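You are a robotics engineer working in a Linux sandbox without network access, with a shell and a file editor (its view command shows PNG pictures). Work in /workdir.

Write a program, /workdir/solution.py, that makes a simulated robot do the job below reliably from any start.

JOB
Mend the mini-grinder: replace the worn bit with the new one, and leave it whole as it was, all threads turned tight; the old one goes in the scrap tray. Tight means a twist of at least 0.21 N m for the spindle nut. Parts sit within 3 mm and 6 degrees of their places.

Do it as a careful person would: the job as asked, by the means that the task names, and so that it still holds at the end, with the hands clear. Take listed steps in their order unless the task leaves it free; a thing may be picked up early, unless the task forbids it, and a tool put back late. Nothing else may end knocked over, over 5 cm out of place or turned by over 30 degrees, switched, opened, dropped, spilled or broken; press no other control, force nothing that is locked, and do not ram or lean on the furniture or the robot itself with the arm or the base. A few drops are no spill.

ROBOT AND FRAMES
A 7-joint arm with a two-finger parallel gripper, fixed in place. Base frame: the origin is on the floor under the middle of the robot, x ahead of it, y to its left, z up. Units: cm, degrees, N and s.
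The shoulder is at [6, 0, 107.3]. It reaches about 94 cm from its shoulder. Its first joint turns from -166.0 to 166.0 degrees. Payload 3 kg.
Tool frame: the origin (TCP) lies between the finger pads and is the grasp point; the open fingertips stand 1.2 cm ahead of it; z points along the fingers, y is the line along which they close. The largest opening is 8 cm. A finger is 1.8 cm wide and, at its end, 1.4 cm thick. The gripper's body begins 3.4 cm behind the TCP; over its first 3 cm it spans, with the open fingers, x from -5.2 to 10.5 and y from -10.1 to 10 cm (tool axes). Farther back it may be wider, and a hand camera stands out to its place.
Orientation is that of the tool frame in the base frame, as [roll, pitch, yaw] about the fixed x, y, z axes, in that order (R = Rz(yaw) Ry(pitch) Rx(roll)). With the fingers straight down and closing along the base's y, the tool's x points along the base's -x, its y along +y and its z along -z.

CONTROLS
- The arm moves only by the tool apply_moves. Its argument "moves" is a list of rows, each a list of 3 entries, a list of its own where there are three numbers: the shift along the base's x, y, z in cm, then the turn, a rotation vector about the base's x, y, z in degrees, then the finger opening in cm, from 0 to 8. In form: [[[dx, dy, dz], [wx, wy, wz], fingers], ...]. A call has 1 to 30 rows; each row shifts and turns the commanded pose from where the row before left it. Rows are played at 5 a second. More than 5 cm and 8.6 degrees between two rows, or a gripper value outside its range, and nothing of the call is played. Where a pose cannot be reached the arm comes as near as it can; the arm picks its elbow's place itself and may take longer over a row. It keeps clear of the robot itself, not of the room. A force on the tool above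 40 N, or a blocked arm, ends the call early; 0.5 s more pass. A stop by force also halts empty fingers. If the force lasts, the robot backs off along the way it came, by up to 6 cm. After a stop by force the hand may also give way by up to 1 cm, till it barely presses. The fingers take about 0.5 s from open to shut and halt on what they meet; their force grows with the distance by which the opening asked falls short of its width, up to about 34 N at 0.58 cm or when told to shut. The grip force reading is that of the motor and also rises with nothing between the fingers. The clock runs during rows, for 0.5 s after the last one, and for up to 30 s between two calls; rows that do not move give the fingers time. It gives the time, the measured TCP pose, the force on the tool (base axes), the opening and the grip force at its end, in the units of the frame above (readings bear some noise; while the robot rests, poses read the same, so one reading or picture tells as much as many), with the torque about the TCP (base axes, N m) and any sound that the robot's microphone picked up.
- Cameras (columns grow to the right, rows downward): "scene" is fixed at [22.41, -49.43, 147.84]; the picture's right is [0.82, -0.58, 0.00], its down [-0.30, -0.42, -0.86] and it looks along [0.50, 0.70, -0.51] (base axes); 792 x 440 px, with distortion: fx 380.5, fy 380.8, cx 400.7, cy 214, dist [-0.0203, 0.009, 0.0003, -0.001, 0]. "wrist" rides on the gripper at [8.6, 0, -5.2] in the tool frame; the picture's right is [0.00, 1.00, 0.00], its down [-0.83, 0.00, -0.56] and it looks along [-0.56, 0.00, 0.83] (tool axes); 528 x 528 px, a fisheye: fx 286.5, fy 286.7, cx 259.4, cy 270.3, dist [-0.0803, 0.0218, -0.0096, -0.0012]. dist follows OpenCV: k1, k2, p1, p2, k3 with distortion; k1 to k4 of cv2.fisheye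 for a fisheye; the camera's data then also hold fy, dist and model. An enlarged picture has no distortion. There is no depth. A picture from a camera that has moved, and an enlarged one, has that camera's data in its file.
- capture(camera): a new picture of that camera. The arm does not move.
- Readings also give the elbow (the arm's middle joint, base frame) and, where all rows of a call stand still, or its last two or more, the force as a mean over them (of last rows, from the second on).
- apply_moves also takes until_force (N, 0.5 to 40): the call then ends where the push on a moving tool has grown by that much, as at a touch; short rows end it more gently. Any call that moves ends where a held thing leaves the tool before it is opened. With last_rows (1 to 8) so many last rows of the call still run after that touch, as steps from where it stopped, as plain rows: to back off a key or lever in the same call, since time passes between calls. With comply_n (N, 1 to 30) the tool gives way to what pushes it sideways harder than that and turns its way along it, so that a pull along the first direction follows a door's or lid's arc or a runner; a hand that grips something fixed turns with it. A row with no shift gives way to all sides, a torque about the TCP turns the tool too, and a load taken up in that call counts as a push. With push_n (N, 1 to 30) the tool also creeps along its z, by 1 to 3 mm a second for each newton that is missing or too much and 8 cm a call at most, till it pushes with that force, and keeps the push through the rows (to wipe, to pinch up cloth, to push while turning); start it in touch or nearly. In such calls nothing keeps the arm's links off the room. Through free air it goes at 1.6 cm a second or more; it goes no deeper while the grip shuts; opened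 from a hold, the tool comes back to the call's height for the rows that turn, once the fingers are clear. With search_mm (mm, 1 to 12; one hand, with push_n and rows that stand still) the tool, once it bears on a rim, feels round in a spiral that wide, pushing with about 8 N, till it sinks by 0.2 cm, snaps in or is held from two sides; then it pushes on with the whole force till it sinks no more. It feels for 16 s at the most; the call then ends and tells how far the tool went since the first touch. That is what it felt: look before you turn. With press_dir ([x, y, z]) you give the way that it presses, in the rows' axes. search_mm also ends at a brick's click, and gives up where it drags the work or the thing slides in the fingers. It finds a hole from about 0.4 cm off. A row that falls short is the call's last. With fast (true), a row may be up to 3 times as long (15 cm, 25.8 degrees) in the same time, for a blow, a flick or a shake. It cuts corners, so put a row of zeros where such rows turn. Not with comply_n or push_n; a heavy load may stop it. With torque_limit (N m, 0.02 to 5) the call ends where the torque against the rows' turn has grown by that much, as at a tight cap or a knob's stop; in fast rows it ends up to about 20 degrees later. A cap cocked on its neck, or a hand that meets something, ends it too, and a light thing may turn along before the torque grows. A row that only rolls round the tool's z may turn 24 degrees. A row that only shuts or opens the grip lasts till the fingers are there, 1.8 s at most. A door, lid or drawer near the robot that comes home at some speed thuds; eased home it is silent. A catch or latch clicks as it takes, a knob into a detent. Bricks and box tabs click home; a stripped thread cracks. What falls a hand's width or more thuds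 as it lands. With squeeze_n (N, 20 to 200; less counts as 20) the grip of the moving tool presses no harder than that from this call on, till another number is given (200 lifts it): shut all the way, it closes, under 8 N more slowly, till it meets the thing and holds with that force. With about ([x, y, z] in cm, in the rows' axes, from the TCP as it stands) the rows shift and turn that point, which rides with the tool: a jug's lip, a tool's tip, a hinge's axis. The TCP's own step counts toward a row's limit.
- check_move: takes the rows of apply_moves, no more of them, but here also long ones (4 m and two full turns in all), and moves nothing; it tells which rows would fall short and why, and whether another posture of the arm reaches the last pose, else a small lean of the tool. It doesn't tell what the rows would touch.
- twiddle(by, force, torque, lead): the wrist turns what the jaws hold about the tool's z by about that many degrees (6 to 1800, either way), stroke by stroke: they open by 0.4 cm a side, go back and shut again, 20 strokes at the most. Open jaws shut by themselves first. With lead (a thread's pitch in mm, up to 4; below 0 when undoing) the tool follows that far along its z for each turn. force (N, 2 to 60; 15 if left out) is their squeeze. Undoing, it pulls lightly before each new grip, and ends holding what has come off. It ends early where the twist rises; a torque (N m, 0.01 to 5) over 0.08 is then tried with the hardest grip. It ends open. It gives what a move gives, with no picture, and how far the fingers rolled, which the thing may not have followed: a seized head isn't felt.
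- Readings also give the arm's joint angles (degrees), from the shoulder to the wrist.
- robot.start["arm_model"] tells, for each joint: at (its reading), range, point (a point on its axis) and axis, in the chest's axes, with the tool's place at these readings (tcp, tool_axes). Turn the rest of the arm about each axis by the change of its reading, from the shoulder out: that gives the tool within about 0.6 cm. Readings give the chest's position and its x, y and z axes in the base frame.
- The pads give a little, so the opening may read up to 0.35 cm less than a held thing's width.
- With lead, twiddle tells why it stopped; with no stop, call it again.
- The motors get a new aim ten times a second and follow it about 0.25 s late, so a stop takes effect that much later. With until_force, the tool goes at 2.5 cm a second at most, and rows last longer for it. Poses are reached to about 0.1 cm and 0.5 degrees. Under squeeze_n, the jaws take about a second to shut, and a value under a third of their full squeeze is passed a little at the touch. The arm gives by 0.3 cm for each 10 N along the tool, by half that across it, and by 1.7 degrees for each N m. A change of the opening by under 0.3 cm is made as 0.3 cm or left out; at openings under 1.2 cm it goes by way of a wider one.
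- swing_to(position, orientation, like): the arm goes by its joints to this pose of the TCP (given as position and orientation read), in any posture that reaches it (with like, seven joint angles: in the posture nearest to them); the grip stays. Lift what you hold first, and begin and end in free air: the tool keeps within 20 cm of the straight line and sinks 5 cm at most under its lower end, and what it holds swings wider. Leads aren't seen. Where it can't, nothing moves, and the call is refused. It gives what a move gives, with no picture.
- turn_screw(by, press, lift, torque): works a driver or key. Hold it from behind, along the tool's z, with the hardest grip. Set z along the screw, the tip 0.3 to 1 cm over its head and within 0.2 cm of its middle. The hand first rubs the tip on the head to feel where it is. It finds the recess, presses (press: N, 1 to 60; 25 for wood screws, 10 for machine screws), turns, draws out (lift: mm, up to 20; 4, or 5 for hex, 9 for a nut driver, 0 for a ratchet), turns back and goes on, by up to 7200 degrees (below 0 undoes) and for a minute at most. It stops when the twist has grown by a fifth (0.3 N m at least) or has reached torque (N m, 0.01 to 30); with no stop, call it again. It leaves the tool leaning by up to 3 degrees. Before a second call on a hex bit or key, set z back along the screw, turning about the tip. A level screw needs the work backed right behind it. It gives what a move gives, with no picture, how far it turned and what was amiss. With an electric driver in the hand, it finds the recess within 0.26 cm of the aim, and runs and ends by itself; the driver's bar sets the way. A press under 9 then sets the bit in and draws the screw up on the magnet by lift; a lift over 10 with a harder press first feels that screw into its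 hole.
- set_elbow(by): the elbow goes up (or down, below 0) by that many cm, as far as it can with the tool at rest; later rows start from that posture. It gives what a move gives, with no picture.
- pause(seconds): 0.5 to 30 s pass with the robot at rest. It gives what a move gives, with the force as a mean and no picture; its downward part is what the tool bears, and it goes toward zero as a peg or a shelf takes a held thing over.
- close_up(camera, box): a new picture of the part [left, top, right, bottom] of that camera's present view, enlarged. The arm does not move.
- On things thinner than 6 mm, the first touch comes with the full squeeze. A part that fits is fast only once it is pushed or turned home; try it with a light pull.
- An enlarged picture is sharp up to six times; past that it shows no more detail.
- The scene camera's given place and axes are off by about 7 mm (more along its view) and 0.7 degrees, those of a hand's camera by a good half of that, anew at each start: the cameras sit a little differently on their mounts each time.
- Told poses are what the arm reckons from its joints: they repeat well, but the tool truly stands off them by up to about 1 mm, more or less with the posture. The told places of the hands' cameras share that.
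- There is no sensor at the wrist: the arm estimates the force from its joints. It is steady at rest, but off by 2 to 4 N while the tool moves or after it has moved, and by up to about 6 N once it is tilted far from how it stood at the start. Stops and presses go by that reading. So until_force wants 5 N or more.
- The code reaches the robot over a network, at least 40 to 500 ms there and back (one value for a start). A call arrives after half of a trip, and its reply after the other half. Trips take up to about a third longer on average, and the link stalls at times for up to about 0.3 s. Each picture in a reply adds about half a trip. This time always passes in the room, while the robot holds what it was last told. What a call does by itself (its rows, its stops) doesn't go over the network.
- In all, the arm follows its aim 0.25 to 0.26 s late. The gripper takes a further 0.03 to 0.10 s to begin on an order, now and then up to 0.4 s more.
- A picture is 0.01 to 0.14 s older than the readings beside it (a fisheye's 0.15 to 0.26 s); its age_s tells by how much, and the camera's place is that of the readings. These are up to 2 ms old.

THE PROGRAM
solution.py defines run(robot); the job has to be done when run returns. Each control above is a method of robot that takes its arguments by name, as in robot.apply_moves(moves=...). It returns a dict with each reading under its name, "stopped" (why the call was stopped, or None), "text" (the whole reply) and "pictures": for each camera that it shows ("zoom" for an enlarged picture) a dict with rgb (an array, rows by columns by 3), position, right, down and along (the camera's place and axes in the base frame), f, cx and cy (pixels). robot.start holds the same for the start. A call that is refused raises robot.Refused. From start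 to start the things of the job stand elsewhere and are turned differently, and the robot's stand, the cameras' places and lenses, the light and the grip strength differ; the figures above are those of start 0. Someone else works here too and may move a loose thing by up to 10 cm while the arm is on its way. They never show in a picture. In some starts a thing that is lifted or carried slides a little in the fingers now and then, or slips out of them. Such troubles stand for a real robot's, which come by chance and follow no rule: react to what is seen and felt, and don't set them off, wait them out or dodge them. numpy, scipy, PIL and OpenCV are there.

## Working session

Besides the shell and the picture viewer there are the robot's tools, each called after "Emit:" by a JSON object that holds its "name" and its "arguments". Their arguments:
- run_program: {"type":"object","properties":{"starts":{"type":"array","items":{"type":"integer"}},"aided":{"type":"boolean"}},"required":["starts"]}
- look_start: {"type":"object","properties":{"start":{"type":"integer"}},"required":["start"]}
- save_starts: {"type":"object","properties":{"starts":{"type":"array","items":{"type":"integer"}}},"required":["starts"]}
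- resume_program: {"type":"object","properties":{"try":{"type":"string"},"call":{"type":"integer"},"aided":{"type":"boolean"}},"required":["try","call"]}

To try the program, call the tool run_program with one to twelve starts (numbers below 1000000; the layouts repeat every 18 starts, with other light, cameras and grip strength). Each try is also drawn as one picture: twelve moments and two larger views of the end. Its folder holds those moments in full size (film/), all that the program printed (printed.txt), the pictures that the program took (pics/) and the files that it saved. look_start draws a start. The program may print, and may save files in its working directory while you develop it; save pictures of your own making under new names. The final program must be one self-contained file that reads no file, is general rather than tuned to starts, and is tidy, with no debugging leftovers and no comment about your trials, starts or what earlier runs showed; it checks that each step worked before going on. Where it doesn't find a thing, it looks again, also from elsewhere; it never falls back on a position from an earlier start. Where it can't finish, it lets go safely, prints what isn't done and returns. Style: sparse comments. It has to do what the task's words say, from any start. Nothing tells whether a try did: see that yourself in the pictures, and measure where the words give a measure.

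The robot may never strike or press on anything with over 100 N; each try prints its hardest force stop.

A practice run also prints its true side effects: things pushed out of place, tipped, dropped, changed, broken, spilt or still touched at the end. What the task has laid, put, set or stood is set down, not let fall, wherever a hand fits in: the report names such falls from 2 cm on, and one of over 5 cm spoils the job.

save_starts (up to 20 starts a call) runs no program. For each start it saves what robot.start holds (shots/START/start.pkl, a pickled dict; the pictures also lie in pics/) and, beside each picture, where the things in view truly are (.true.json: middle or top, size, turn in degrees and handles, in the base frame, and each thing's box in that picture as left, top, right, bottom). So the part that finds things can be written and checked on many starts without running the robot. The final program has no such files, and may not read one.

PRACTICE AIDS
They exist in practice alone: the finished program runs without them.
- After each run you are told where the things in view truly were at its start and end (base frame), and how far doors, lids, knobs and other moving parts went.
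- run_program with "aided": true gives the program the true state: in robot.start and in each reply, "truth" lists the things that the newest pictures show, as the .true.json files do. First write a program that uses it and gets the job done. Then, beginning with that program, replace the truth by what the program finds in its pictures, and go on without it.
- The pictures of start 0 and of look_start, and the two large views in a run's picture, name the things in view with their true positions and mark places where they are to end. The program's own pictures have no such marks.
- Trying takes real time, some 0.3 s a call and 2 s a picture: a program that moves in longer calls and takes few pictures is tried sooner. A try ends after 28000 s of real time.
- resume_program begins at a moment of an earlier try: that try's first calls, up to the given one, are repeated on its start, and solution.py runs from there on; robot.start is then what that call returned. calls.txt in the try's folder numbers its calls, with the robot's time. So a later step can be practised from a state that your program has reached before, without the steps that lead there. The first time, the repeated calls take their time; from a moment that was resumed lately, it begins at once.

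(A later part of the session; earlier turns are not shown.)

```bash
cd /workdir/dev; cat p6_bench.py
```

```text
# ---------------------------------------------------------------- the bench

USUAL_LEVEL = 80.0


def box_points(x0, x1, y0, y1, z0, z1, step):
    points = lattice(*(np.linspace(a, b, int((b - a) / step) + 2) for a, b in ((x0, x1), (y0, y1), (z0, z1))))
    return points[((points == [x0, y0, z1]) | (points == [x1, y1, z1])).any(1)]


HAND_POINTS = np.vstack([box_points(*box) for box in (
    (-2.1, 2.1, -10.1, 10.1, -6, -3.4, 1.1), (-3.1, 3.1, -10.3, 10.3, -10.5, -6, 1.3), (-5.3, -2.5, -2, 2, -9, -4.5, 1.1),
    (7.3, 9.6, -1.5, 1.5, -8.3, -4.4, 1.1), (9.6, 11.3, -1.5, 1.5, -8.3, -5.6, 1.1), (3, 8, -1.5, 1.5, -9.5, -7, 1.3),
    (-4.6, 4.6, -4.6, 4.6, -26, -11, 2.5))])
FINGER_POINTS = np.vstack([box_points(-0.9, 0.9, 0, 1.45, -1, 1.2, 0.5), box_points(-1, 1, 0.5, 2.8, -3.4, -1, 1.0)])
FIXTURES = [BODY, block(-0.5, 0.5, -0.5, 0.5, 0, 4.1), block(-1, 1, 1.3, 2.5, 0, 2.6),
            block(4.1, 4.6, 1.5, 2, 0, 2.5), block(-4.6, -4.1, 1.5, 2, 0, 2.5)]


def finger_points(opening):
    one = FINGER_POINTS + [0, opening / 2, 0]
    return np.vstack([one, one * [1, -1, 1]])


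def hand_points(opening):
    return np.vstack([HAND_POINTS, finger_points(opening)])


class Bench:
    """The table round the grinder, from one picture from above: what is free and how high the rest stands."""
    STEP, HALF, BOARD, TRAY, FLOOR = 0.3, 51.0, 1.0, 2.8, 0.4

    def __init__(self, view, grinder, parts):
        self.view, self.level = view, grinder.p[2] + BODY.low
        self.points = plan_points(at_height(grinder.p, self.level), self.HALF, self.STEP)
        colour, eye = view.colours(self.points), view.pose.p
        self.seen = view.sees(self.points) & ~BODY.blocks(grinder.local(eye), grinder.local(self.points), shrink=-0.5)
        bare = self.seen.copy()
        for shape, pose in parts.items():
            bare &= ~shape.covers(pose, eye, self.points, 0.4)
        table = self.morph(bare & (is_table(colour) > 0.5), cv2.MORPH_CLOSE, 1.2)
        self.top = self.hull(np.any(self.patches(self.morph(table, cv2.MORPH_OPEN, 3), 100, np.inf) or [table], 0))
        other = bare & ~table & (is_blue(colour) + is_red(colour) < 0.5) | ~view.sees(self.points)
        other = self.morph(other & (self.depth(self.top) > 2), cv2.MORPH_OPEN, 3.6)
        white = bare & (is_grey(colour) > 0.5)
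        paper = [patch & bare for patch in self.patches(other, 150, np.inf) if white[patch].sum() * self.STEP ** 2 > 110]
        self.ground = self.leaflet(self.hull(np.any(paper, 0))) if paper else np.zeros(table.shape)
        self.tall = self.ground > 0
        self.free = table & self.top & ~self.tall
        trays, boards = self.prisms(is_blue, self.TRAY), self.prisms(is_wood, self.BOARD)
        self.tray = max(trays, key=np.sum, default=None)
        for masks, height in ((trays, self.TRAY), (boards, self.BOARD)):
            for mask in masks:
                self.ground = np.maximum(self.ground, mask * height)
        if trays:
            self.ground[self.depth(self.tray) > 0.9] = self.FLOOR

    def morph(self, image, operation, size):
        kernel = cv2.getStructuringElement(cv2.MORPH_ELLIPSE, (int(size / self.STEP) | 1,) * 2)
        return cv2.morphologyEx(image.astype(np.float32), operation, kernel).astype(image.dtype)

    def depth(self, mask):
        return ndimage.distance_transform_edt(mask) * self.STEP

    def patches(self, mask, least, most):
        labels, _ = ndimage.label(mask)
        areas = np.bincount(labels.ravel())[1:] * self.STEP ** 2
        return [labels == i + 1 for i in np.flatnonzero((areas > least) & (areas < most))]

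    def filled(self, cells):
        mask = np.zeros(self.points.shape[:2], np.uint8)
        if len(cells):
            cv2.fillConvexPoly(mask, cv2.convexHull(np.int32(cells)), 1)
        return mask > 0

    def hull(self, mask):
        return self.filled(np.argwhere(mask)[:, ::-1])

    def leaflet(self, mask):
        """The heights of a card that leans back from the edge that faces the camera."""
        outline = cv2.convexHull(np.float32(self.points[mask][:, :2]))
        corners = np.float64(cv2.approxPolyDP(outline, 1.0, True)[:, 0])
        edges = np.roll(corners, -1, 0) - corners
        inward = edges[:, ::-1] * [-1, 1]
        facing = (inward * unit(corners + edges / 2 - self.view.pose.p[:2])).sum(1)
        behind = self.points[..., :2] @ unit(inward[facing.argmax()])
        return mask * np.minimum(0.8 + 2.2 * (behind - behind[mask].min()), 27.0)

    def prisms(self, kind, height):
        """The footprints of things of that colour and height."""
        foot, head = (kind(self.view.colours(self.points + z * UP)) > 0.5 for z in (0, height))
        mask = self.morph(foot & head & self.top & self.seen & ~self.tall, cv2.MORPH_OPEN, 1.5)
        return [self.hull(patch) for patch in self.patches(mask, 25, 250)]

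    def likely(self, shape, grinder):
        """Places on the table, and places on the grid, that show a patch of the part's colour and size, the best first."""
        view, spread = self.view, min(shape.size, 3.5) / self.STEP
        on_grid = self.filled(self.cells(grinder(BODY.corners)))
        open_table = self.seen & self.top & (self.depth(~self.tall) > np.where(self.depth(self.top) > 3, 1, 8))
        on_table = self.morph(open_table, cv2.MORPH_DILATE, 2) & (self.depth(self.top) > 1) & ~on_grid
        places = []
        for up, region in ((0.0, on_table), (-BODY.low, on_grid)):
            there = self.points + UP * (up + 0.6 * shape.size)
            colour = view.colours(there)
            if up:
                colour = self.morph(colour, cv2.MORPH_CLOSE, 1.0)
            mask = shape.colour(colour) * view.sees(there)
            if shape is NEW:
                mask = mask * (ramp(tints(colour)[2], -0.1, -0.5) if up else is_white(colour))
            mask = mask * (region if up else open_table)
            score = ndimage.gaussian_filter(mask, 0.45 * spread) - ndimage.gaussian_filter(mask, 1.3 * spread)
            places.append(summits(self.points + up * UP, region * score, int(2 * spread), 0.06))
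        return places

    def in_tray(self, shape):
        if self.tray is None:
            return False
        colour = self.view.colours(self.points[self.tray] + (self.FLOOR + shape.size) * UP)
        return shape.colour(colour).sum() * self.STEP ** 2 > 1.5

    def off_board(self, place):
        """The direction from the spares board to a place beside it."""
        board = self.points[self.ground == self.BOARD]
        return unit(flat(place - board[np.linalg.norm(board - place, axis=1).argmin()])) if len(board) else np.zeros(3)

    def cells(self, points):
        index = np.round((np.asarray(points)[..., :2] - self.points[0, 0, :2]) / self.STEP)
        return index.clip(0, len(self.points) - 1).astype(int)

    def at(self, image, points):
        cells = self.cells(points)
        return image[cells[..., 1], cells[..., 0]]


def likely_grinders(view):
    """Places where yellow and red stand together on the green table, the best first."""
    points = plan_points([30.0, 0.0, USUAL_LEVEL], 80.0, 0.5)
    seen = view.sees(points) & (view.pose.local(points)[..., 2] > 10)
    score = np.prod([ndimage.gaussian_filter(kind(view.colours(points + up * UP)) * seen, spread)
                     for kind, up, spread in ((is_yellow, -3, 10), (is_red, 4, 12), (is_table, -7, 24))], 0)
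    return summits(points, score, 40, 0.001)[:3]


def summits(points, score, apart, least):
    tops = (score == ndimage.maximum_filter(score, apart)) & (score > least)
    return list(points[tops][np.argsort(-score[tops])])


class Room:
    """Heights over the bench with the grinder and the given parts on it."""

    def __init__(self, bench, grinder, parts):
        self.bench, self.exact = bench, bench.ground + bench.level
        solids = [(s, grinder) for s in FIXTURES] + [(s, pose) for shape, pose in parts.items() for s in shape.solids]
        for solid, pose in solids:
            corners = pose(solid.corners)
            self.exact = np.maximum(self.exact, bench.filled(bench.cells(corners)) * corners[:, 2].max())
        self.widened = [bench.morph(self.exact, cv2.MORPH_DILATE, size) for size in (3.0, 1.5)]

    def gap(self, points, heights):
        return (points[:, 2] - self.bench.at(heights, points)).min()

    def spare(self, tool, opening, tight=False):
        """How far the hand could sink before it came too near anything."""
        fingertips = self.gap(tool(finger_points(opening)), self.exact) - 0.2
        return min(fingertips, self.gap(tool(HAND_POINTS), self.widened[tight]) - (0.3 if tight else 0.6))

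    def allows(self, tool, opening, tight):
        return spare_reach(tool) > 0.7 and self.spare(tool, opening, tight) > 0 and 85 < roll_and_lean(tool)[0] < 368

    def lift(self, tools, points):
        """How much higher these tool points must ride to pass well over everything."""
        heights = np.maximum(self.widened[0], self.bench.level + 3.0)
        return max(1.0 - self.gap(tool(points), heights) for tool in tools)
```

```bash
cd /workdir/dev; sed -n 1,260p p7_job.py
```

```text
# ---------------------------------------------------------------- the job

THREAD = 1.25
TIGHT = 0.4


class Job:
    def __init__(self, robot):
        self.robot, self.arm = robot, Arm(robot)
        self.mount, self.white = None, 210.0
        self.grinder = self.bench = self.lens = self.camera = None
        self.mounted, self.loose = {WORN, NUT, HOOD}, {}
        self.held = self.in_hand = self.grip = None
        self.tries = 0

    @property
    def front(self):
        return self.grinder.yaw - 90

    def parts(self, but=None):
        poses = {**{shape: self.grinder @ shape.seat for shape in self.mounted}, **self.loose}
        return {shape: pose for shape, pose in poses.items() if shape not in (but, self.held)}

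    def forget(self, shape):
        self.mounted.discard(shape)
        self.loose.pop(shape, None)

    def room(self, but=None):
        return Room(self.bench, self.grinder, self.parts(but))

    # ------------------------------------------------------------ looking

    def view(self, picture):
        return View(picture, self.mount, self.arm.pose, self.arm.width, self.white)

    def look(self):
        self.arm.settle()
        self.lens = self.view(self.robot.capture(camera="wrist")["pictures"]["wrist"])
        self.camera = self.arm.pose.inverse() @ self.lens.pose
        return self.lens

    def look_closely(self, point, radius):
        self.arm.settle()
        camera = self.arm.pose @ self.camera
        half = np.clip(radius * self.lens.f[0] / np.linalg.norm(point - camera.p), 44, 160)
        middle = np.clip(self.lens.project(point, camera), half, self.lens.size - 1 - half)
        box = [int(v) for v in (*(middle - half), *(middle + half))]
        return self.view(self.robot.close_up(camera="wrist", box=box)["pictures"]["zoom"])

    def see_grinder(self, slack=0.0):
        """Follows the grinder if it is off by more than the slack; True if it has been moved."""
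        found = spot_grinder(self.look(), self.grinder.p, self.grinder.yaw, expected=self.grinder.p if self.mount else None)
        if not found:
            raise Trouble("the grinder is not in view")
        found = Pose(found.p, rot_z(found.yaw))
        shift = np.linalg.norm(found(BODY.corners) - self.grinder(BODY.corners), axis=1).max()
        if shift > slack:
            self.grinder = found
        return shift > 1.5

    def overview(self, place, aside=0.0, back=7.0):
        out = azimuth(place)
        self.arm.opening = 0.0 if self.held else 8.0
        height = 15.0 if self.held else 24.5
        self.travel(drawn_in(Pose(place + rot_z(out) @ [-back, aside, height], hand(out + 180))))
        if not self.held:
            self.arm.unwind()

    def find_grinder(self):
        self.grinder = self.bench = self.mount = None
        places = likely_grinders(View(self.robot.capture(camera="scene")["pictures"]["scene"]))
        sweep = sorted(range(-90, 91, 30), key=lambda a: abs(a - azimuth(self.arm.pose.p)))
        for place in places + [at_height(SHOULDER, USUAL_LEVEL) + 65 * toward(a) for a in sweep]:
            self.overview(place)
            found = spot_grinder(self.look(), place, None, (0, 1.5, -1.5, 3, -3, 4.5, -4.5))
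            if found:
                self.grinder, self.white = found, self.white * grid_white(self.lens, found)
                return
        raise Trouble("the grinder was not found")

    def calibrate(self):
        """Works out how the hand's camera truly sits, from the grid seen from several sides."""
        sightings = []
        for turn, lean, height in ((0, 0, 16), (0, 20, 13), (-65, 0, 12), (0, -20, 14), (65, 0, 12), (0, 0, 10)):
            self.travel(drawn_in(Pose(self.grinder([0, -2, height]), hand(self.front + turn, lean))))
            found = spot_grinder(self.look(), self.grinder.p, self.grinder.yaw)
            if found:
                sightings.append((self.lens.told, found.inverse() @ self.lens.pose))
        if len(sightings) < (5 if self.tries < 2 else 4):
            raise Trouble("the grid was not seen from enough sides")
        mount, grinder, scatter = solve_mount(sightings, self.grinder)
        if scatter > 0.15 + 0.04 * self.tries:
            raise Trouble("the views of the grid disagree")
        self.mount, self.grinder = mount, grinder

    def survey(self):
        """Looks over the whole bench, so that whatever has been moved is known."""
        for _ in range(2):
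            self.overview(self.grinder.p, aside=(0, 0, 5, -5)[self.tries % 4])
            if not self.see_grinder(slack=0.7):
                break
        self.bench = Bench(self.lens, self.grinder, self.parts())

    def get_bearings(self):
        self.find_grinder()
        self.survey()
        self.calibrate()

    def see_part(self, shape, poses, give=(0.5, 0.5, 0.5, 5, 5, 5)):
        """The part's pose, if a close look finds it at or near one of the expected poses."""
        middle = np.mean([pose.p for pose in poses], 0)
        view = self.look_closely(middle, 1.15 * shape.size + 1.0 + np.linalg.norm(poses[0].p - middle))
        fits = [fit_part(shape, pose, view, give, pose.R) for pose in poses]
        pose, score = max(((p, s * shape.coloured(p, view)) for p, s in fits), key=lambda fit: fit[1])
        self.log("see", shape, pose, score, view)
        return pose if score > 0.45 - 0.02 * self.tries else None

    def see_seat(self, shape):
        """The part's pose in the grinder's frame, if it is on its seat or perched over it."""
        raised = [self.grinder @ shape.seat.shifted(UP * up) for up in np.arange(0, 4.3 - shape.lowest(shape.seat), 0.35)]
        pose = self.see_part(shape, raised, [0.05, 0.05, 0.3, 2, 2, 2] if shape.round else [0.3, 0.3, 0.3, 5, 5, 5])
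        return pose and self.grinder.inverse() @ pose

    def see_held(self):
        """Follows the part as it slides in the fingers."""
        tool = self.arm.pose
        slid = [self.in_hand.nudged(np.array([x, 0, z, 0, turn, 0]))
                for x, z, turn in lattice((0, -0.5, 0.5), (0, -0.3, 0.4, 0.8), (0, -15, 15))]
        pose = self.see_part(self.held, [tool @ p for p in slid])
        if pose:
            self.in_hand = tool.inverse() @ pose
        if not self.holding():
            raise Trouble(f"the {self.held.name} has slipped out")

    def holding(self):
        return self.arm.width > max(self.grip.width - 0.6, 0.12)

    def hidden(self, tool, place, radius):
        """The share of a ring round this place that the grinder hides from the camera."""
        eye, around = (tool @ self.camera).p, place + np.c_[ring(radius), np.full(48, 0.3)]
        return BODY.blocks(self.grinder.local(eye), self.grinder.local(around)).mean()

    def inspect(self, shape, place):
        """A close look for a part that may lie at this place in any way."""
        room = self.room(shape)
        tools = [drawn_in(Pose(place + 13 * UP, hand(azimuth(place) + 180 + turn))) for turn in (0, 45, -45, 90, -90, 130, 170)]
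        tools = [tool.shifted(UP * max(0.0, 1.0 - room.spare(tool, 8.0))) for tool in tools]
        self.arm.opening = 8.0
        self.travel(min(tools, key=lambda tool: self.hidden(tool, place, 0.8 * shape.size)))
        middle = colour_middle(shape, self.look(), place + 0.6 * shape.size * UP)
        view = self.look_closely(middle, shape.size + 2.0)
        pose, score = search_part(shape, view, at_height(middle, place[2]))
        self.log("search", shape, pose, score, view)
        return pose if score > (0.58 if self.tries < 4 else 0.5) and -0.6 < shape.lowest(pose) - place[2] < 2.0 else None

    def find(self, shape):
        """Looks for a part on the bench, from one place after another."""
        bench = self.bench
        ruled_out = [pose.p for other, pose in self.loose.items() if other.round]
        for aside, back in ((18, 5), (-18, 5), (0, -8), (0, 22), (None, None)):
            on_table, on_grid = ([p for p in places if all(np.linalg.norm(p - q) > 2.2 for q in ruled_out)]
                                 for places in bench.likely(shape, self.grinder))
            for place in on_table[:1] + on_grid[:1] + on_table[1:3]:
                pose = self.inspect(shape, place)
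                if pose:
                    return pose
                ruled_out.append(place)
            if aside is not None:
                self.overview(self.grinder.p, aside, back)
                bench = Bench(self.look(), self.grinder, self.parts())
        raise Trouble(f"the {shape.name} was not found")

    def locate(self, shape):
        if shape not in self.parts():
            pose = self.find(shape)
            if np.linalg.norm((self.grinder.local(pose.p) - shape.seat.p)[:2]) < 0.5 and pose.tilt < 10:
                self.mounted.add(shape)
            else:
                self.loose[shape] = pose
        return self.parts()[shape]

    # ------------------------------------------------------------ handling

    def travel(self, target):
        """Up, across and down, no higher than it takes to pass over everything."""
        arm = self.arm
        z = target.p[2]
        if self.bench:
            points = [hand_points(max(arm.width, arm.opening))]
            points += [self.in_hand(self.held.corners)] if self.held else []
            way = arm.path(*(Pose(flat(pose.p), pose.R) for pose in (arm.pose, target)), 1.0)
            z = self.room().lift(way, np.vstack(points))
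        step = 3.0 if self.held else 4.5
        if arm.pose.p[2] < z - 0.2:
            arm.go(Pose(at_height(arm.pose.p, z), arm.pose.R), step)
        if target.p[2] < z - 0.2:
            arm.go(Pose(at_height(target.p, z), target.R), step)
            arm.go(target, 1.5, until_force=12)
        else:
            arm.go(target, step)

    def plan_grip(self, shape, pose):
        """The tool's pose, the opening and the grip that take the part as upright and as squarely as there is room for."""
        if shape.round:
            base = bearing(pose.axis) if pose.tilt > 6 else self.front
        else:
            base = bearing(pose.R[:, np.abs(pose.R[2, :2]).argmin()])
        heading, lean, side = lattice(base + np.arange(0, 360, 6), LEANS, (0, -8, 8, -16, 16)).T
        axes = hand(heading, lean, side)
        pitch = pitch_in_hand(shape, pose.axis @ axes)
        effort = 0.2 * np.abs(pitch) + 10 * (np.abs(pitch) > 6) + np.abs(pitch - pitch.clip(LEANS[0], LEANS[-1]))
        effort += 0.02 * (np.abs(wrap(heading - self.front)) + np.abs(lean))
        if shape is NEW and pose.tilt > 60:  # having toppled off the board, its top end points away from it
            top = pose.axis * (pose.axis @ self.bench.off_board(pose.p))
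            effort += 40 * (axes[:, :, 2] @ top > -0.05)
        options = []
        for grip in shape.grips:
            cosine = np.abs(axes[:, :, 1] @ (pose.axis if grip.across is None else pose.R @ grip.across)).clip(max=1)
            skew = np.degrees(np.arcsin(cosine) if grip.across is None else np.arccos(cosine))
            options += [(effort[i] + grip.cost + 1.2 * skew[i] + 10 * depth + 8 * tight, i, grip, skew[i], depth, tight)
                        for i in np.flatnonzero(skew < 33) for depth in (0.9, 1.25, 1.55) for tight in (False, True)]
        room = self.room(shape)
        for _, i, grip, skew, depth, tight in sorted(options, key=lambda option: option[0]):
            tool, opening = Pose(pose(grip.point) - depth * axes[i, :, 2], axes[i]), grip.width + 1.6 + 0.03 * skew
            if room.allows(tool, opening, tight) and not shape.touches(pose, tool(hand_points(opening))):
                return tool, opening, grip
        self.loose.pop(shape, None)
        raise Trouble(f"there is no room to take the {shape.name}")

    def approach(self, shape, pose):
        """Brings the open fingers round the part, looking once more on the way; gives the part's pose."""
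        tool, self.arm.opening, _ = self.plan_grip(shape, pose)
        foot = at_height(pose.p, shape.lowest(pose))
        self.travel(tool.shifted(4.0 * UP))
        if shape in self.mounted:
            if self.see_grinder():
                raise Trouble("the grinder has been moved")
            seen = self.see_seat(shape)
            seen = seen and self.grinder @ (Pose(seen.p * UP) if shape.round else seen)
        elif self.hidden(self.arm.pose, foot, 0.8 * shape.size) > 0.2:
            seen = self.inspect(shape, foot)
        else:
            seen = self.see_part(shape, [pose])
        if not seen:
            self.forget(shape)
            raise Trouble(f"the {shape.name} is not where it was")
        seen = shape.upright(seen)
        tool, self.arm.opening, self.grip = self.plan_grip(shape, seen)
        if np.linalg.norm(rot_vector(tool.R @ self.arm.pose.R.T)) > 12 or np.linalg.norm(tool.p - self.arm.pose.p) > 5:
            self.travel(tool.shifted(4.0 * UP))
        self.arm.go(tool.shifted(3.0 * UP))
        self.arm.lower(tool.p[2], force=8, step=0.5)
        if self.arm.pose.p[2] > tool.p[2] + 0.25:
            raise Trouble(f"the fingers met something on the way to the {shape.name}")
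        return seen

    def take(self, shape):
        if self.held is shape:
            return
        pose = self.approach(shape, self.locate(shape))
```

```bash
cd /workdir/dev; sed -n 261,500p p7_job.py
```

```text
        if shape is NUT and shape in self.mounted:
            pose = self.unscrew()
        opening = self.arm.opening
        self.arm.set_fingers(0)
        if abs(self.arm.width - self.grip.width) > 0.35 or not self.holding():
            self.arm.set_fingers(opening)
            self.loose.pop(shape, None)
            raise Trouble(f"the fingers did not close on the {shape.name}")
        self.held, self.in_hand = shape, squared(self.arm.pose.inverse() @ pose, self.grip)
        lift = 5.0 if shape in self.mounted else 2.0
        self.forget(shape)
        self.arm.go(self.arm.pose.shifted(UP * lift), 0.7)
        self.see_held()

    def release(self):
        self.held = None
        self.arm.set_fingers(self.arm.width + 1.4)

    def plan_set_down(self, spots):
        """The tool's pose that stands the held part on one of the (cost, place) spots, as upright as may be."""
        shape, held = self.held, self.in_hand
        options = []
        for lean in [pitch_in_hand(shape, held.axis).clip(LEANS[0], LEANS[-1]), *LEANS]:
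            left = shape.upright(Pose(UP, hand(0, lean)) @ held)
            risk = 0.4 * left.tilt + (left.tilt > 35) * (20 + 1.5 * shape.unrest(left.R))
            for turn in range(-180, 180, 15):
                R = hand(self.front + turn, lean)
                offset = (shape.resting(R @ held.R, np.zeros(3)) @ held.inverse()).p
                options += [(risk + 0.015 * abs(turn) + cost + 8 * tight, place + offset, R, tight)
                            for cost, place in spots for tight in (False, True)]
        room = self.room()
        for _, p, R, tight in sorted(options, key=lambda option: option[0]):
            if room.allows(Pose(p, R), self.arm.width + 1.4, tight):
                return Pose(p, R)
        raise Trouble(f"there is no room to set the {shape.name} down")

    def set_down(self, spots, ground):
        shape, tool = self.held, self.plan_set_down(spots)
        place = at_height((tool @ self.in_hand).p, spots[0][1][2])
        self.travel(tool.shifted(3.5 * UP))
        self.see_held()
        view, around = self.look(), place + np.c_[ring(shape.size + 1.0), np.zeros(48)]
        shown = view.sees(around) & ~shape.covers(self.arm.pose @ self.in_hand, view.pose.p, around, 0.4)
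        if shown.sum() > 8 and ground(view.colours(around[shown])).mean() < 0.75 - 0.15 * self.tries:
            raise Trouble(f"the place for the {shape.name} is not clear")
        tool = tool.shifted(UP * (place[2] - shape.lowest(tool @ self.in_hand)))
        self.arm.go(tool.shifted(0.8 * UP), 1.0, until_force=8)
        self.arm.lower(tool.p[2] - 0.5)
        if self.arm.pose.p[2] > tool.p[2] + 0.5 + 0.2 * self.tries:
            raise Trouble(f"something is in the way of the {shape.name}")
        pose = shape.upright(self.arm.pose @ self.in_hand)
        self.release()
        if pose.tilt < 30:
            self.loose[shape] = shape.resting(swing(pose.axis, UP) @ pose.R, at_height(pose.p, place[2]))
        self.arm.rise(3.0)

    def park(self):
        """Sets the held part on a free place on the table nearby, out of the way of the other parts."""
        bench, size = self.bench, self.held.size
        clear = bench.depth(bench.free & (self.room().exact < bench.level + 0.1))[::7, ::7]
        places = bench.points[::7, ::7][clear > size + 2]

        def distance(point):
            return np.linalg.norm((places - point)[:, :2], axis=1)

        cost = 0.2 * distance(self.arm.pose.p) - clear[clear > size + 2].clip(max=max(size + 3.5, 8))
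        cost += 0.5 * (distance(SHOULDER) - 70).clip(min=0)
        for other, pose in self.loose.items():
            cost += 0.6 * (10 + max(size, other.size) - distance(pose.p)).clip(min=0)
        self.set_down([(cost[i], places[i]) for i in np.argsort(cost)[:60]], is_table)

    # ------------------------------------------------------------ the steps

    def unscrew(self):
        for _ in range(4):
            if "come off" in self.arm.twiddle(by=-1440, lead=-THREAD, force=25, torque=1.0):
                return self.arm.pose @ Pose([0, 0, 1.1], DOWN)
        raise Trouble("the nut does not come off")

    def take_off(self, shape):
        if self.held is shape or shape.lowest(self.locate(shape)) > self.bench.level + 1.5:
            self.take(shape)
            self.park()

    def scrap(self):
        if self.bench.tray is None:
            raise Trouble("the scrap tray was not found")
        if WORN in self.loose and self.bench.in_tray(WORN):
            return
        self.take(WORN)
        self.set_down([(0.0, self.bench.points[self.bench.tray].mean(0) + Bench.FLOOR * UP)], is_blue)
        self.survey()
        if not self.bench.in_tray(WORN):
            raise Trouble("the worn bit is not in the tray")

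    def fetch(self, shape):
        """Takes the part so that it points along the fingers, standing it up first where it doesn't."""
        fresh_grip = self.held is shape and self.tries > 1
        for _ in range(5):
            self.take(shape)
            if not fresh_grip and self.grip is shape.grips[0] and shape.upright(Pose(UP, DOWN) @ self.in_hand).tilt < 10:
                return
            fresh_grip = False
            self.park()
            self.survey()
        raise Trouble(f"the {shape.name} would not stand up")

    def seating_pose(self):
        seat = self.grinder @ self.held.seat
        if self.held.round:
            R = hand(self.front) @ self.in_hand.R
            seat = Pose(seat.p, swing(self.held.upright(Pose(UP, R)).axis, UP) @ R)
        return seat @ self.in_hand.inverse()

    def put_on(self, shape, stop=0.0):
        """Lowers the part over the spindle till it rests, `stop` above its seat."""
        self.fetch(shape)
        hover = UP * (5.0 - shape.lowest(shape.seat))
        self.travel(self.seating_pose().shifted(hover))
        for _ in range(3):
            if self.see_grinder():
                raise Trouble("the grinder has been moved")
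            self.see_held()
            tool = self.seating_pose()
            error = np.linalg.norm(tool.p + hover - self.arm.pose.p)
            self.arm.go(tool.shifted(hover))
            if error < 0.12:
                break
        goal = tool.p[2] + stop
        self.arm.lower(goal - 0.4)
        self.log("lowered", shape, self.arm.pose.p[2] - goal)
        if self.holding() and self.arm.pose.p[2] > goal + 0.2:
            self.arm.feel_for_hole()
            self.arm.lower(goal - 0.4)
            self.log("felt", shape, self.arm.pose.p[2] - goal)
        if self.holding() and self.arm.pose.p[2] > goal + 0.2:
            raise Trouble(f"the {shape.name} does not go on")
        self.mounted.add(shape)
        self.release()

    def seat_error(self, shape):
        """How high the part stands over its seat; infinite if it is not square on it."""
        grip = shape.grips[0]
        self.arm.opening = grip.width + 2.5
        self.travel(Pose(self.grinder(shape.seat(grip.point) + 5.0 * UP), hand(self.front)))
        self.see_grinder()
        pose = self.see_seat(shape)
        if not pose:
            self.forget(shape)
            raise Trouble(f"the {shape.name} is not on the grinder")
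        shift = pose.p - shape.seat.p
        self.log("seat", shape, shift, pose.tilt)
        square = np.linalg.norm(shift[:2]) < 0.3 and pose.tilt < 4 and (shape.round or abs(pose.yaw) < 4)
        return shift[2] if square else np.inf

    def is_on(self, shape, within):
        if self.held is not shape:
            self.locate(shape)
        return shape in self.mounted and self.seat_error(shape) < within

    def fit(self, shape):
        if not self.is_on(shape, 0.22):
            self.put_on(shape)
            if not self.is_on(shape, 0.22):
                raise Trouble(f"the {shape.name} is not down on its seat")

    def tighten(self):
        """Runs the nut down, then gives it slow, hard strokes till two in a row have met the twist that is wanted."""
        stiff, met = False, 0
        for _ in range(14):
            height = self.grinder.local(self.approach(NUT, self.grinder @ NUT.seat).p)[2] - NUT.seat.p[2]
            if height > 0.1 and not stiff:
                stiff = bool(self.arm.twiddle(by=min(1440, 3600 * height / THREAD), lead=THREAD, force=20, torque=0.2))
                continue
            stiff = self.arm.twist(-90, TIGHT - 0.015 * self.tries)
            met = met + 1 if stiff else 0
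            if met == 2:
                return
        raise Trouble("the nut does not get tight")

    def screw_on(self):
        if not self.is_on(NUT, 0.95):
            self.put_on(NUT, stop=0.7)
        self.tighten()
        if not self.is_on(NUT, 0.2):
            self.take(NUT)
            raise Trouble("the nut stuck above the bit")

    def recover(self):
        if self.held and not self.holding():
            self.held = None
        self.arm.opening = 0.0 if self.held else min(8.0, max(self.arm.width, 3.0))
        self.arm.rise(5.0)

    def attempt(self, step):
        for self.tries in range(7):
            try:
                if self.mount:
                    self.survey()
                step()
                return True
            except (Trouble, self.robot.Refused) as trouble:
                print(f"Trouble: {trouble}")
                self.recover()
        return False

    def let_go(self):
        if self.held and not self.attempt(lambda: self.held and self.park()):
            self.arm.lower(self.bench.level, step=1.0)
            self.release()
            self.arm.rise(10.0)

    def log(self, *_):
        pass


def run(robot):
    job = Job(robot)
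    steps = [("find the grinder", job.get_bearings),
             ("find the new bit", lambda: job.locate(NEW)),
             ("take the hood off", lambda: job.take_off(HOOD)),
             ("take the nut off", lambda: job.take_off(NUT)),
             ("put the worn bit in the scrap tray", job.scrap),
             ("fit the new bit", lambda: job.fit(NEW)),
             ("screw the nut on tight", job.screw_on),
             ("fit the hood", lambda: job.fit(HOOD)),
             ("see that the worn bit is still in the tray", job.scrap)]
    for index, (_, step) in enumerate(steps):
        if not job.attempt(step):
            job.let_go()
            print("Not done:", "; ".join(what for what, _ in steps[index:]))
            return
    print("Done.")
```

```bash
cd /workdir/dev; for f in dbg.py drop.py lib.py t19.py ed.py tl.py mont.py; do echo "#### $f"; cat $f; done
```

```text
#### dbg.py


# ======== development only
np.set_printoptions(precision=2, suppress=True, linewidth=200)
import pickle as _pk, builtins as _b
_n = [0]
_lf = open('log.txt', 'w')
def _p(*a):
    _b.print('%.0f c%d' % (_S[0]._clock, _S[0]._calls), *a, file=_lf, flush=True)
def print(*a):
    _p(*a); _b.print('%.0f c%d' % (_S[0]._clock, _S[0]._calls), *[str(x)[:90] for x in a])
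_S = [None]
def _truth(job, name):
    for t in getattr(job.robot, '_truth', None) or []:
        if t['name'] == name: return t
def _dump(view, fn, **k):
    raw = dict(view.raw); raw['rgb'] = cv2.imencode('.png', raw['rgb'])[1]
    P = lambda p: p and (p.p, p.R)
    _pk.dump(dict(pic=raw, mount=P(view.told.inverse() @ view.pose), tool=P(view.tool), opening=view.opening, white=view.white,
                  truth=_S[0]._truth, **{a: P(b) if isinstance(b, Pose) else b for a, b in k.items()}), open(fn, 'wb'))
_vi = View.__init__
def _vi2(s, picture, mount=None, tool=None, opening=8.0, white=210.0):
    _vi(s, picture, mount, tool, opening, white); s.raw = picture; s.white = white
View.__init__ = _vi2
def _log(self, tag, *a):
    if tag in ('see', 'search'):
        shape, pose, score, view = a
        _n[0] += 1
        im = view.raw['rgb'].copy()
        for u in view.project(pose(shape.shown(pose, view)[0])):
            cv2.circle(im, (int(u[0] * 16), int(u[1] * 16)), 13, (0, 255, 0), -1, cv2.LINE_AA, 4)
        cv2.putText(im, '%d %s %.2f' % (_n[0], shape.name, score), (5, 22), 0, .8, (255, 255, 0), 2)
        cv2.imwrite('fit%03d.jpg' % _n[0], im[..., ::-1])
        _dump(view, 'fit%03d.pkl' % _n[0], name=shape.name, pose=pose, score=score, tag=tag, held=self.held is shape, grinder=self.grinder)
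        tr = _truth(self, shape.name); e = ''
        if tr: e = 'err %s' % (pose.p + (pose.axis * .82 if shape is HOOD else 0) - tr['centre'])
        if self.held is shape:
            h = self.arm.pose.inverse() @ pose
            _p('#%d held %s %s ax %s s%.2f %s' % (_n[0], shape.name, h.p, h.axis, score, e))
        else:
            _p('#%d %s %s %s tilt %.0f s%.2f %s' % (_n[0], tag, shape.name, pose.p, pose.tilt, score, e))
    else:
        _p(tag, *[getattr(x, 'name', None) or (x if isinstance(x, str) else np.round(x, 2)) for x in a])
Job.log = _log
_look = Job.look
def _look2(self):
    v = _look(self); _dump(v, 'look%03d.pkl' % _S[0]._calls, grinder=self.grinder, parts={s.name: (p.p, p.R) for s, p in (self.parts() if self.grinder else {}).items()}); return v
Job.look = _look2
class _Spy:
    def __init__(s, r):
        s._r = r; s.start = r.start; s.Refused = r.Refused; s._clock = r.start['clock']; s._truth = r.start.get('truth'); s._calls = 0; _S[0] = s
    def __getattr__(s, n):
        f = getattr(s._r, n)
        def g(**k):
            o = f(**k); s._calls += 1
            s._clock = o.get('clock', s._clock)
            if o.get('truth') and o.get('pictures'): s._truth = o['truth']
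            j = o.get('joint angles')
            if j and abs(j[2] - s.__dict__.get('_j', 0)) > 15: s._j = j[2]; _p('joints', n, j, o['position'])
            if n == 'twiddle':
                _p('twiddle', k['by'], o['position'], o['width'], o.get('fingers rolled'), o.get('strokes'), o['stopped'], o.get('sound', ''))
            elif o.get('stopped') and not k.get('until_force') or 'out of reach' in o['text'] or 'sound' in o or k.get('search_mm') or k.get('torque_limit'):
                ex = [l[:140] for l in o['text'].split('\n') if l.split(':')[0] not in ('clock','position','orientation','contact_force','ft_torque','width','gripper_force','joint angles','elbow','chest position','chest axes',"joints allow a turn about the tool's z of",'mean force')]
                _p(n, o.get('position'), ex)
            return o
        return g
_solve = solve_mount
def solve_mount(*a):
    r = _solve(*a); _p('mount', len(a[0]), r[0].p, rot_vector(r[0].R), 'G', r[1].p, round(r[1].yaw, 1), 'scatter %.3f' % r[2]); return r
_sg = Job.see_grinder
def _sg2(self, *a, **k):
    g = self.grinder; m = _sg(self, *a, **k)
    d = self.grinder.p - g.p
    if np.abs(d).max() > .06 and self.mount: _p('grinder shift', d, round(self.grinder.yaw - g.yaw, 1))
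    return m
Job.see_grinder = _sg2
_rec = Job.recover
_cnt = [0]
def _rec2(self):
    _cnt[0] += 1
    if _cnt[0] > 5: raise SystemError('dev: too many troubles')
    _rec(self)
Job.recover = _rec2
_run = run
def run(robot):
    spy = _Spy(robot)
    try: _run(spy)
    except Exception as e:
        import traceback; _p(traceback.format_exc()); print('CRASH', repr(e))
#### drop.py

# ---- injected drops (development)
_rng = [None]; _armed = [False]; _done = set(); _step = [0]
_att = Job.attempt
def _att2(self, step):
    _step[0] += 1; _cnt[0] = -10
    return _att(self, step)
Job.attempt = _att2
_trav = Job.travel
def _trav2(self, target):
    if _rng[0] is None: _rng[0] = np.random.default_rng(int(self.robot.start['pictures']['scene']['rgb'].sum()) + SEED)
    rng = _rng[0]
    if not self.held or _step[0] in _done or np.linalg.norm(target.p - self.arm.pose.p) < 6: return _trav(self, target)
    _done.add(_step[0])
    if rng.random() > ODDS.get(self.held.name, 0.8): return _trav(self, target)
    arm = self.arm; legs = []; start = arm.pose; go = arm.go
    def fake(t, step=4.0, **k): legs.extend(arm.path(arm.pose, t, step)[1:]); arm.pose = t
    arm.go = fake; _trav(self, target); del arm.go; arm.pose = start
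    n = int(rng.random() ** 1.3 * len(legs))
    poses = [start] + legs[:n + 2]
    rows = [[(b.p - a.p).tolist(), rot_vector(b.R @ a.R.T).tolist(), 0.0 if i < n - 1 else min(8, arm.width + 1.5)] for i, (a, b) in enumerate(zip(poses, poses[1:]))]
    for f in range(0, len(rows), 30): arm.note(self.robot.apply_moves(moves=rows[f:f + 30]))
    arm.rise(1.0); arm.set_fingers(0)
    _p('DROP', self.held.name, 'at', self.grinder.local(poses[min(n, len(poses) - 1)].p))
    raise Trouble('injected')
Job.travel = _trav2
def print(*a):
    _p(*a)
    if not str(a[0]).startswith('Trouble'): _b.print(*[str(x)[:60] for x in a])
SEED = 0; ODDS = {}
#### lib.py
import glob
for _f in sorted(glob.glob('/workdir/dev/p[0-9]_*.py')):
    exec(compile(open(_f).read(),_f,'exec'))
from pv import load,save,data
def tool_of(r): return Pose(r['position'],Rotation.from_euler('xyz',r['orientation'],degrees=True).as_matrix())
def vw(e,mount=None,white=210.):
    v=View(e['pic'],mount,tool_of(e['read']),e['read']['width'],white); v.rgb=e['pic']['rgb']; return v
def tru(d,name):
    for T in [e['truth'] for e in d['log']]+[d['start'].get('truth')]:
        for t in T or []:
            if t['name']==name: return t
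def true_grinder(d):
    g=tru(d,'mini-grinder'); R=rot_z(g['yaw'])
    return Pose(at_height(np.array(g['centre'])+R@[0,2.42,0],80.5),R)
def dots(im,uv,col=(0,255,0),r=1,s=1):
    for u in np.asarray(uv).reshape(-1,2):
        if np.abs(u).max()<5000: cv2.circle(im,(int((u[0]+.5)*s*16-8),int((u[1]+.5)*s*16-8)),int(r*16),col,-1,cv2.LINE_AA,4)
np.set_printoptions(precision=3,suppress=True,linewidth=170)
def calib(d):
    G=true_grinder(d); S=[]
    v=vw(d['log'][0]); H=find_grid(v,G.p); white=grid_white(v,H)*210
    for j in range(3,8):
        v=vw(d['log'][j]); F=find_grid(v,G.p,G.yaw,14)
        if F: S.append((v.told,F.inverse()@v.pose))
    X,H,sc=solve_mount(S,G)
    return X,H,white
def show(shape,pose,v,col=(0,255,0)):
    im=v.rgb.copy(); dots(im,v.project(pose(shape.shown(pose,v)[0])),col,0.8); return im
_NOM=Pose([8.6,0,-5.2],Rotation.from_matrix(np.array([[0,1,0],[-.829,0,-.559],[-.559,0,.829]]).T).as_matrix())
def rv(run,n,mount=None,white=210.,opening=8.,tool=None):
    f=glob.glob('/workdir/runs/%s/pics/%03d_*.png'%(run,n)); f=[x for x in f if 'scene' not in x][0]
    p=load(f); v=View(p,mount,None,opening,white); v.tool=tool or (v.told@_NOM.inverse() if p.get('model') else None); v.rgb=p['rgb']; return v
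def zooms(run): return sorted(int(f.split('/')[-1].split('_')[0]) for f in glob.glob('/workdir/runs/%s/pics/*_zoom.png'%run))
import pickle
SH={s.name:s for s in (HOOD,NUT,WORN,NEW)}
def pk(f):
    d=pickle.load(open(f if f[0]=='/' else '/workdir/runs/'+f+'.pkl','rb')); d['pic']['rgb']=cv2.imdecode(d['pic']['rgb'],1)
    for k in ('mount','tool','pose','grinder'):
        if d.get(k): d[k]=Pose(*d[k])
    if 'parts' in d: d['parts']={SH[n]:Pose(*p) for n,p in d['parts'].items()}
    v=View(d['pic'],d['mount'],d['tool'],d['opening'],d['white']); v.rgb=d['pic']['rgb']; return v,d
def bench_im(b,cands=(),G=None):
    im=np.clip(b.view.colours(b.points)*210,0,255); im[~b.seen]*=.45
    im=cv2.resize(im.astype(np.uint8),None,fx=2,fy=2)
    for m,c in ((b.top,(255,255,0)),(b.tall,(255,0,0)),((b.ground>0)&~b.tall,(255,0,255))):
        cs,_=cv2.findContours(cv2.resize(m.astype(np.uint8),None,fx=2,fy=2,interpolation=0),cv2.RETR_LIST,cv2.CHAIN_APPROX_NONE); cv2.drawContours(im,cs,-1,c,1)
    for i,p in enumerate(cands):
        u=b.cells(p)*2; cv2.putText(im,str(i),(int(u[0]+5),int(u[1]-5)),0,.6,(255,128,0),2); dots(im,u,(255,128,0),2)
    return im
def looks(run): return sorted(glob.glob('/workdir/runs/%s/look*.pkl'%run))
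def calib(d,k=None,_c=calib):
    if k is None: return _c(d)
    X,H,w=pickle.load(open('/workdir/dev/calib.pkl','rb'))[k]; return Pose(*X),Pose(*H),w
def desc(tool): return 'roll %d lean %d side %d'%(roll_and_lean(tool)[0],np.degrees(np.arcsin(tool.R[2,0])),np.degrees(np.arcsin(tool.R[2,1])))
def job_at(run,call):
    """Job with the bench of the last overview before this call"""
    for f in looks(run)[::-1]:
        if int(f[-7:-4])<=call:
            v,d=pk(f)
            if d['grinder'] and v.tool.p[2]>103: break
    class R: start=dict(position=list(v.tool.p),orientation=[180,0,0],width=8,**{'joint angles':[0]*7})
    j=Job(R); j.grinder=d['grinder']; j.mounted=set(); j.loose=dict(d['parts']); j.bench=Bench(v,j.grinder,d['parts']); j.arm.pose=v.tool; j.camera=v.tool.inverse()@v.pose
    return j
def trial(j,S,p):
    try:
        j.held=None; tool,op,g=j.plan_grip(S,p); m=desc(tool)+' g%d'%([x is g for x in S.grips].index(True))
        j.held=S; j.in_hand=squared(tool.inverse()@p,g); j.arm.pose=tool; j.arm.width=g.width
        j.set_down=lambda spots,g: j.__dict__.update(T=j.plan_set_down(spots))
        j.park(); T=j.T; q=S.upright(T@j.in_hand); j.held=None
        return q,m+' > %s tilt %d unrest %d'%(desc(T),q.tilt,S.unrest(q.R))
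    except Trouble as e: return None,str(e)
#### t19.py
from lib import *
import re
ims=[]
for s in (54,56,61):
    run='022_start%d'%s; L=open('/workdir/runs/%s/log.txt'%run).read().split('\n')
    for i,l in enumerate(L):
        if 'TRUE' not in l: continue
        c=int(l.split()[1][1:]); n=[int(re.search(r'#(\d+)',x)[1]) for x in L[i:i+4] if 'search' in x][0]
        ov,do=pk('%s/look%03d'%(run,c)); lk,_=pk('%s/look%03d'%(run,c+3)); v,d=pk('%s/fit%03d'%(run,n)); G=d['grinder']
        T=np.array([t for t in d['truth'] if t['name']=='new bit'][0]['centre'])
        b=Bench(ov,G,do['parts']); cands=b.likely(NEW,G)[1]
        place=cands[0] if cands else T
        mask_grid(lk,G); mask_grid(v,G)
        mid=colour_middle(NEW,lk,at_height(place,G.p[2])+0.6*NEW.size*UP)
        p,sc=search_part(NEW,v,at_height(mid,G.p[2]))
        print(s,n,[round(float(np.linalg.norm((x-T)[:2])),1) for x in cands[:3]],(mid-T).round(1),(p.p-T).round(2),'tilt %d s %.2f cm %.2f'%(p.tilt,sc,colour_match(NEW,p,v)))
        for w in (ov,v):
            P=plan_points(T,6 if w is ov else 3.5,(6 if w is ov else 3.5)/100); im=np.clip(w.colours(P)*200,0,255); mask_grid(w,G); im[...,1]=im[...,1]*(1-.5*w.backdrop(P)); ims.append(im)
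save('m',ims,6,1300)
#### ed.py
def sub(f,a,b):
    f='/workdir/dev/'+f; s=open(f).read(); assert s.count(a)==1,(f,a,s.count(a)); open(f,'w').write(s.replace(a,b))
def between(f,a,b,new):
    f='/workdir/dev/'+f; s=open(f).read(); assert s.count(a)==1,(a,s.count(a)); i=s.index(a); j=s.index(b,i+1); open(f,'w').write(s[:i]+new+s[j:])
#### tl.py
import sys,re
# troubles log: run, from-line pattern
def short(l):
    l=l.strip(); l=re.sub(r'^\d+ ','',l); l=re.sub(r'spindle |splash |Trouble: ','',l); l=re.sub(r'\s+',' ',l); return l[:110]
for a in sys.argv[1:]:
    run,_,rng=a.partition(':'); L=open('/workdir/runs/%s/log.txt'%run).read().split('\n')
    print('==',run)
    lo,hi=[int(x) for x in rng.split('-')] if rng else (0,9999)
    for l in L:
        m=re.match(r'\d+ c(\d+) ',l)
        if not m or not lo<=int(m[1])<=hi or 'joints' in l or 'injected' in l: continue
        if rng or re.search('DROP|Trouble|search|CRASH',l): print(short(l))
#### mont.py
import sys,cv2,numpy as np
def mont(files,out,cols=4,size=400):
    ims=[]
    for f in files:
        im=cv2.imread(f) if isinstance(f,str) else f
        s=size/max(im.shape[:2]); im=cv2.resize(im,None,fx=s,fy=s,interpolation=cv2.INTER_AREA)
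        c=np.zeros((size,size,3),np.uint8); c[:im.shape[0],:im.shape[1]]=im[:size,:size]; ims.append(c)
    while len(ims)%cols: ims.append(np.zeros((size,size,3),np.uint8))
    cv2.imwrite(out,np.vstack([np.hstack(ims[i:i+cols]) for i in range(0,len(ims),cols)]))
if __name__=='__main__':
    fs=[]
    for a in sys.argv[1:]:
        if ':' in a:
            r,ns=a.split(':'); fs+=['/workdir/runs/%s/fit%03d.jpg'%(r,int(n)) for n in ns.split(',')]
        else: fs.append(a)
    mont(fs,'/workdir/pics/m.png')
```

```bash
cd /workdir/dev; cat e9.py; time python3 t19.py
```

```text
def print(*a): _p(*a)
def run(robot):
    spy = _Spy(robot); job = Job(spy); arm = job.arm
    rng = np.random.default_rng(int(robot.start['pictures']['scene']['rgb'].sum()))
    _cnt[0] = -100
    job.attempt(job.get_bearings); job.attempt(lambda: job.locate(NEW)); job.attempt(lambda: job.take_off(HOOD))
    try:
      for k in range(4):
        if not job.attempt(lambda: job.fetch(NEW)): break
        G = job.grinder
        spot = [rng.uniform(-6, 6), rng.uniform(-8, -3.5)] if k % 2 else [rng.choice([-1, 1]) * rng.uniform(3.2, 6), rng.uniform(-2, -1)]
        job.travel(Pose(G([*spot, rng.uniform(4, 6.5)]), hand(job.front + rng.uniform(-40, 40), 50 if k > 1 else 0)))
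        job.release(); arm.rise(4); job.survey()
        t = _truth(job, 'new bit'); _p('TRUE', t, G.local(t['centre']))
        level = G.p[2] if t['centre'][2] > G.p[2] else job.bench.level
        job.inspect(NEW, at_height(t['centre'], level) + np.r_[rng.normal(0, .4, 2), 0])
        t = _truth(job, 'new bit')
        job.loose[NEW] = Pose(np.array(t['centre']) + [0, .05, .1], swing(UP, toward(t['yaw'] - 90)) if 45 < t['tilt'] < 135 else None)
      job.attempt(lambda: job.take_off(NEW))
      for k in range(2):
        if not job.attempt(lambda: job.fetch(HOOD)): break
        tool = job.plan_set_down([(0, at_height(job.arm.pose.p, job.bench.level))])
        job.travel(Pose(tool.p + 6 * UP, hand(tool.yaw + 0, 50))); arm.go(Pose(arm.pose.p, hand(tool.yaw, 50, rng.uniform(-30, 30))))
        job.release(); arm.rise(4); _p('DROPPED')
      _b.print(job.attempt(lambda: job.fit(HOOD)))
    except Exception as e:
        import traceback; _p(traceback.format_exc()); _b.print(repr(e))
54 7 [5.9, 1.8, 5.7] [ 6.5  7.3 -0.1] [6.47 7.29 0.07] tilt 0 s 0.00 cm 0.00
54 10 [13.3, 2.0, 5.6] [ 7.2 14.4 -0.1] [ 7.26 14.43  0.07] tilt 0 s 0.00 cm 0.00
54 13 [1.8, 10.3, 6.2] [ 0.3  0.5 -0.2] [0.07 0.08 0.13] tilt 89 s 0.63 cm 0.65
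56 7 [10.1, 2.8, 3.5] [-1.7  6.5 -0.1] [-0.08  5.03  0.62] tilt 81 s 0.09 cm 0.10
56 10 [9.0, 6.9, 9.4] [ 4.7  8.1 -0.1] [4.74 8.13 0.12] tilt 0 s 0.00 cm 0.00
56 13 [3.1, 8.0, 10.3] [ 0.1 -0.  -0.2] [-0.08 -0.03  0.06] tilt 89 s 0.67 cm 0.70
56 19 [11.9, 1.8, 9.0] [10.   0.3 -0.2] [10.03  0.27  0.02] tilt 0 s 0.00 cm 0.00
61 7 [5.2] [ 0.4  5.4 -0.2] [-0.35  4.27  0.97] tilt 87 s 0.49 cm 0.65
61 10 [6.9] [ 2.7  7.9 -0.2] [0.51 5.5  0.58] tilt 83 s 0.09 cm 0.13
real	0m10.380s
user	0m10.062s
sys	0m0.551s
```

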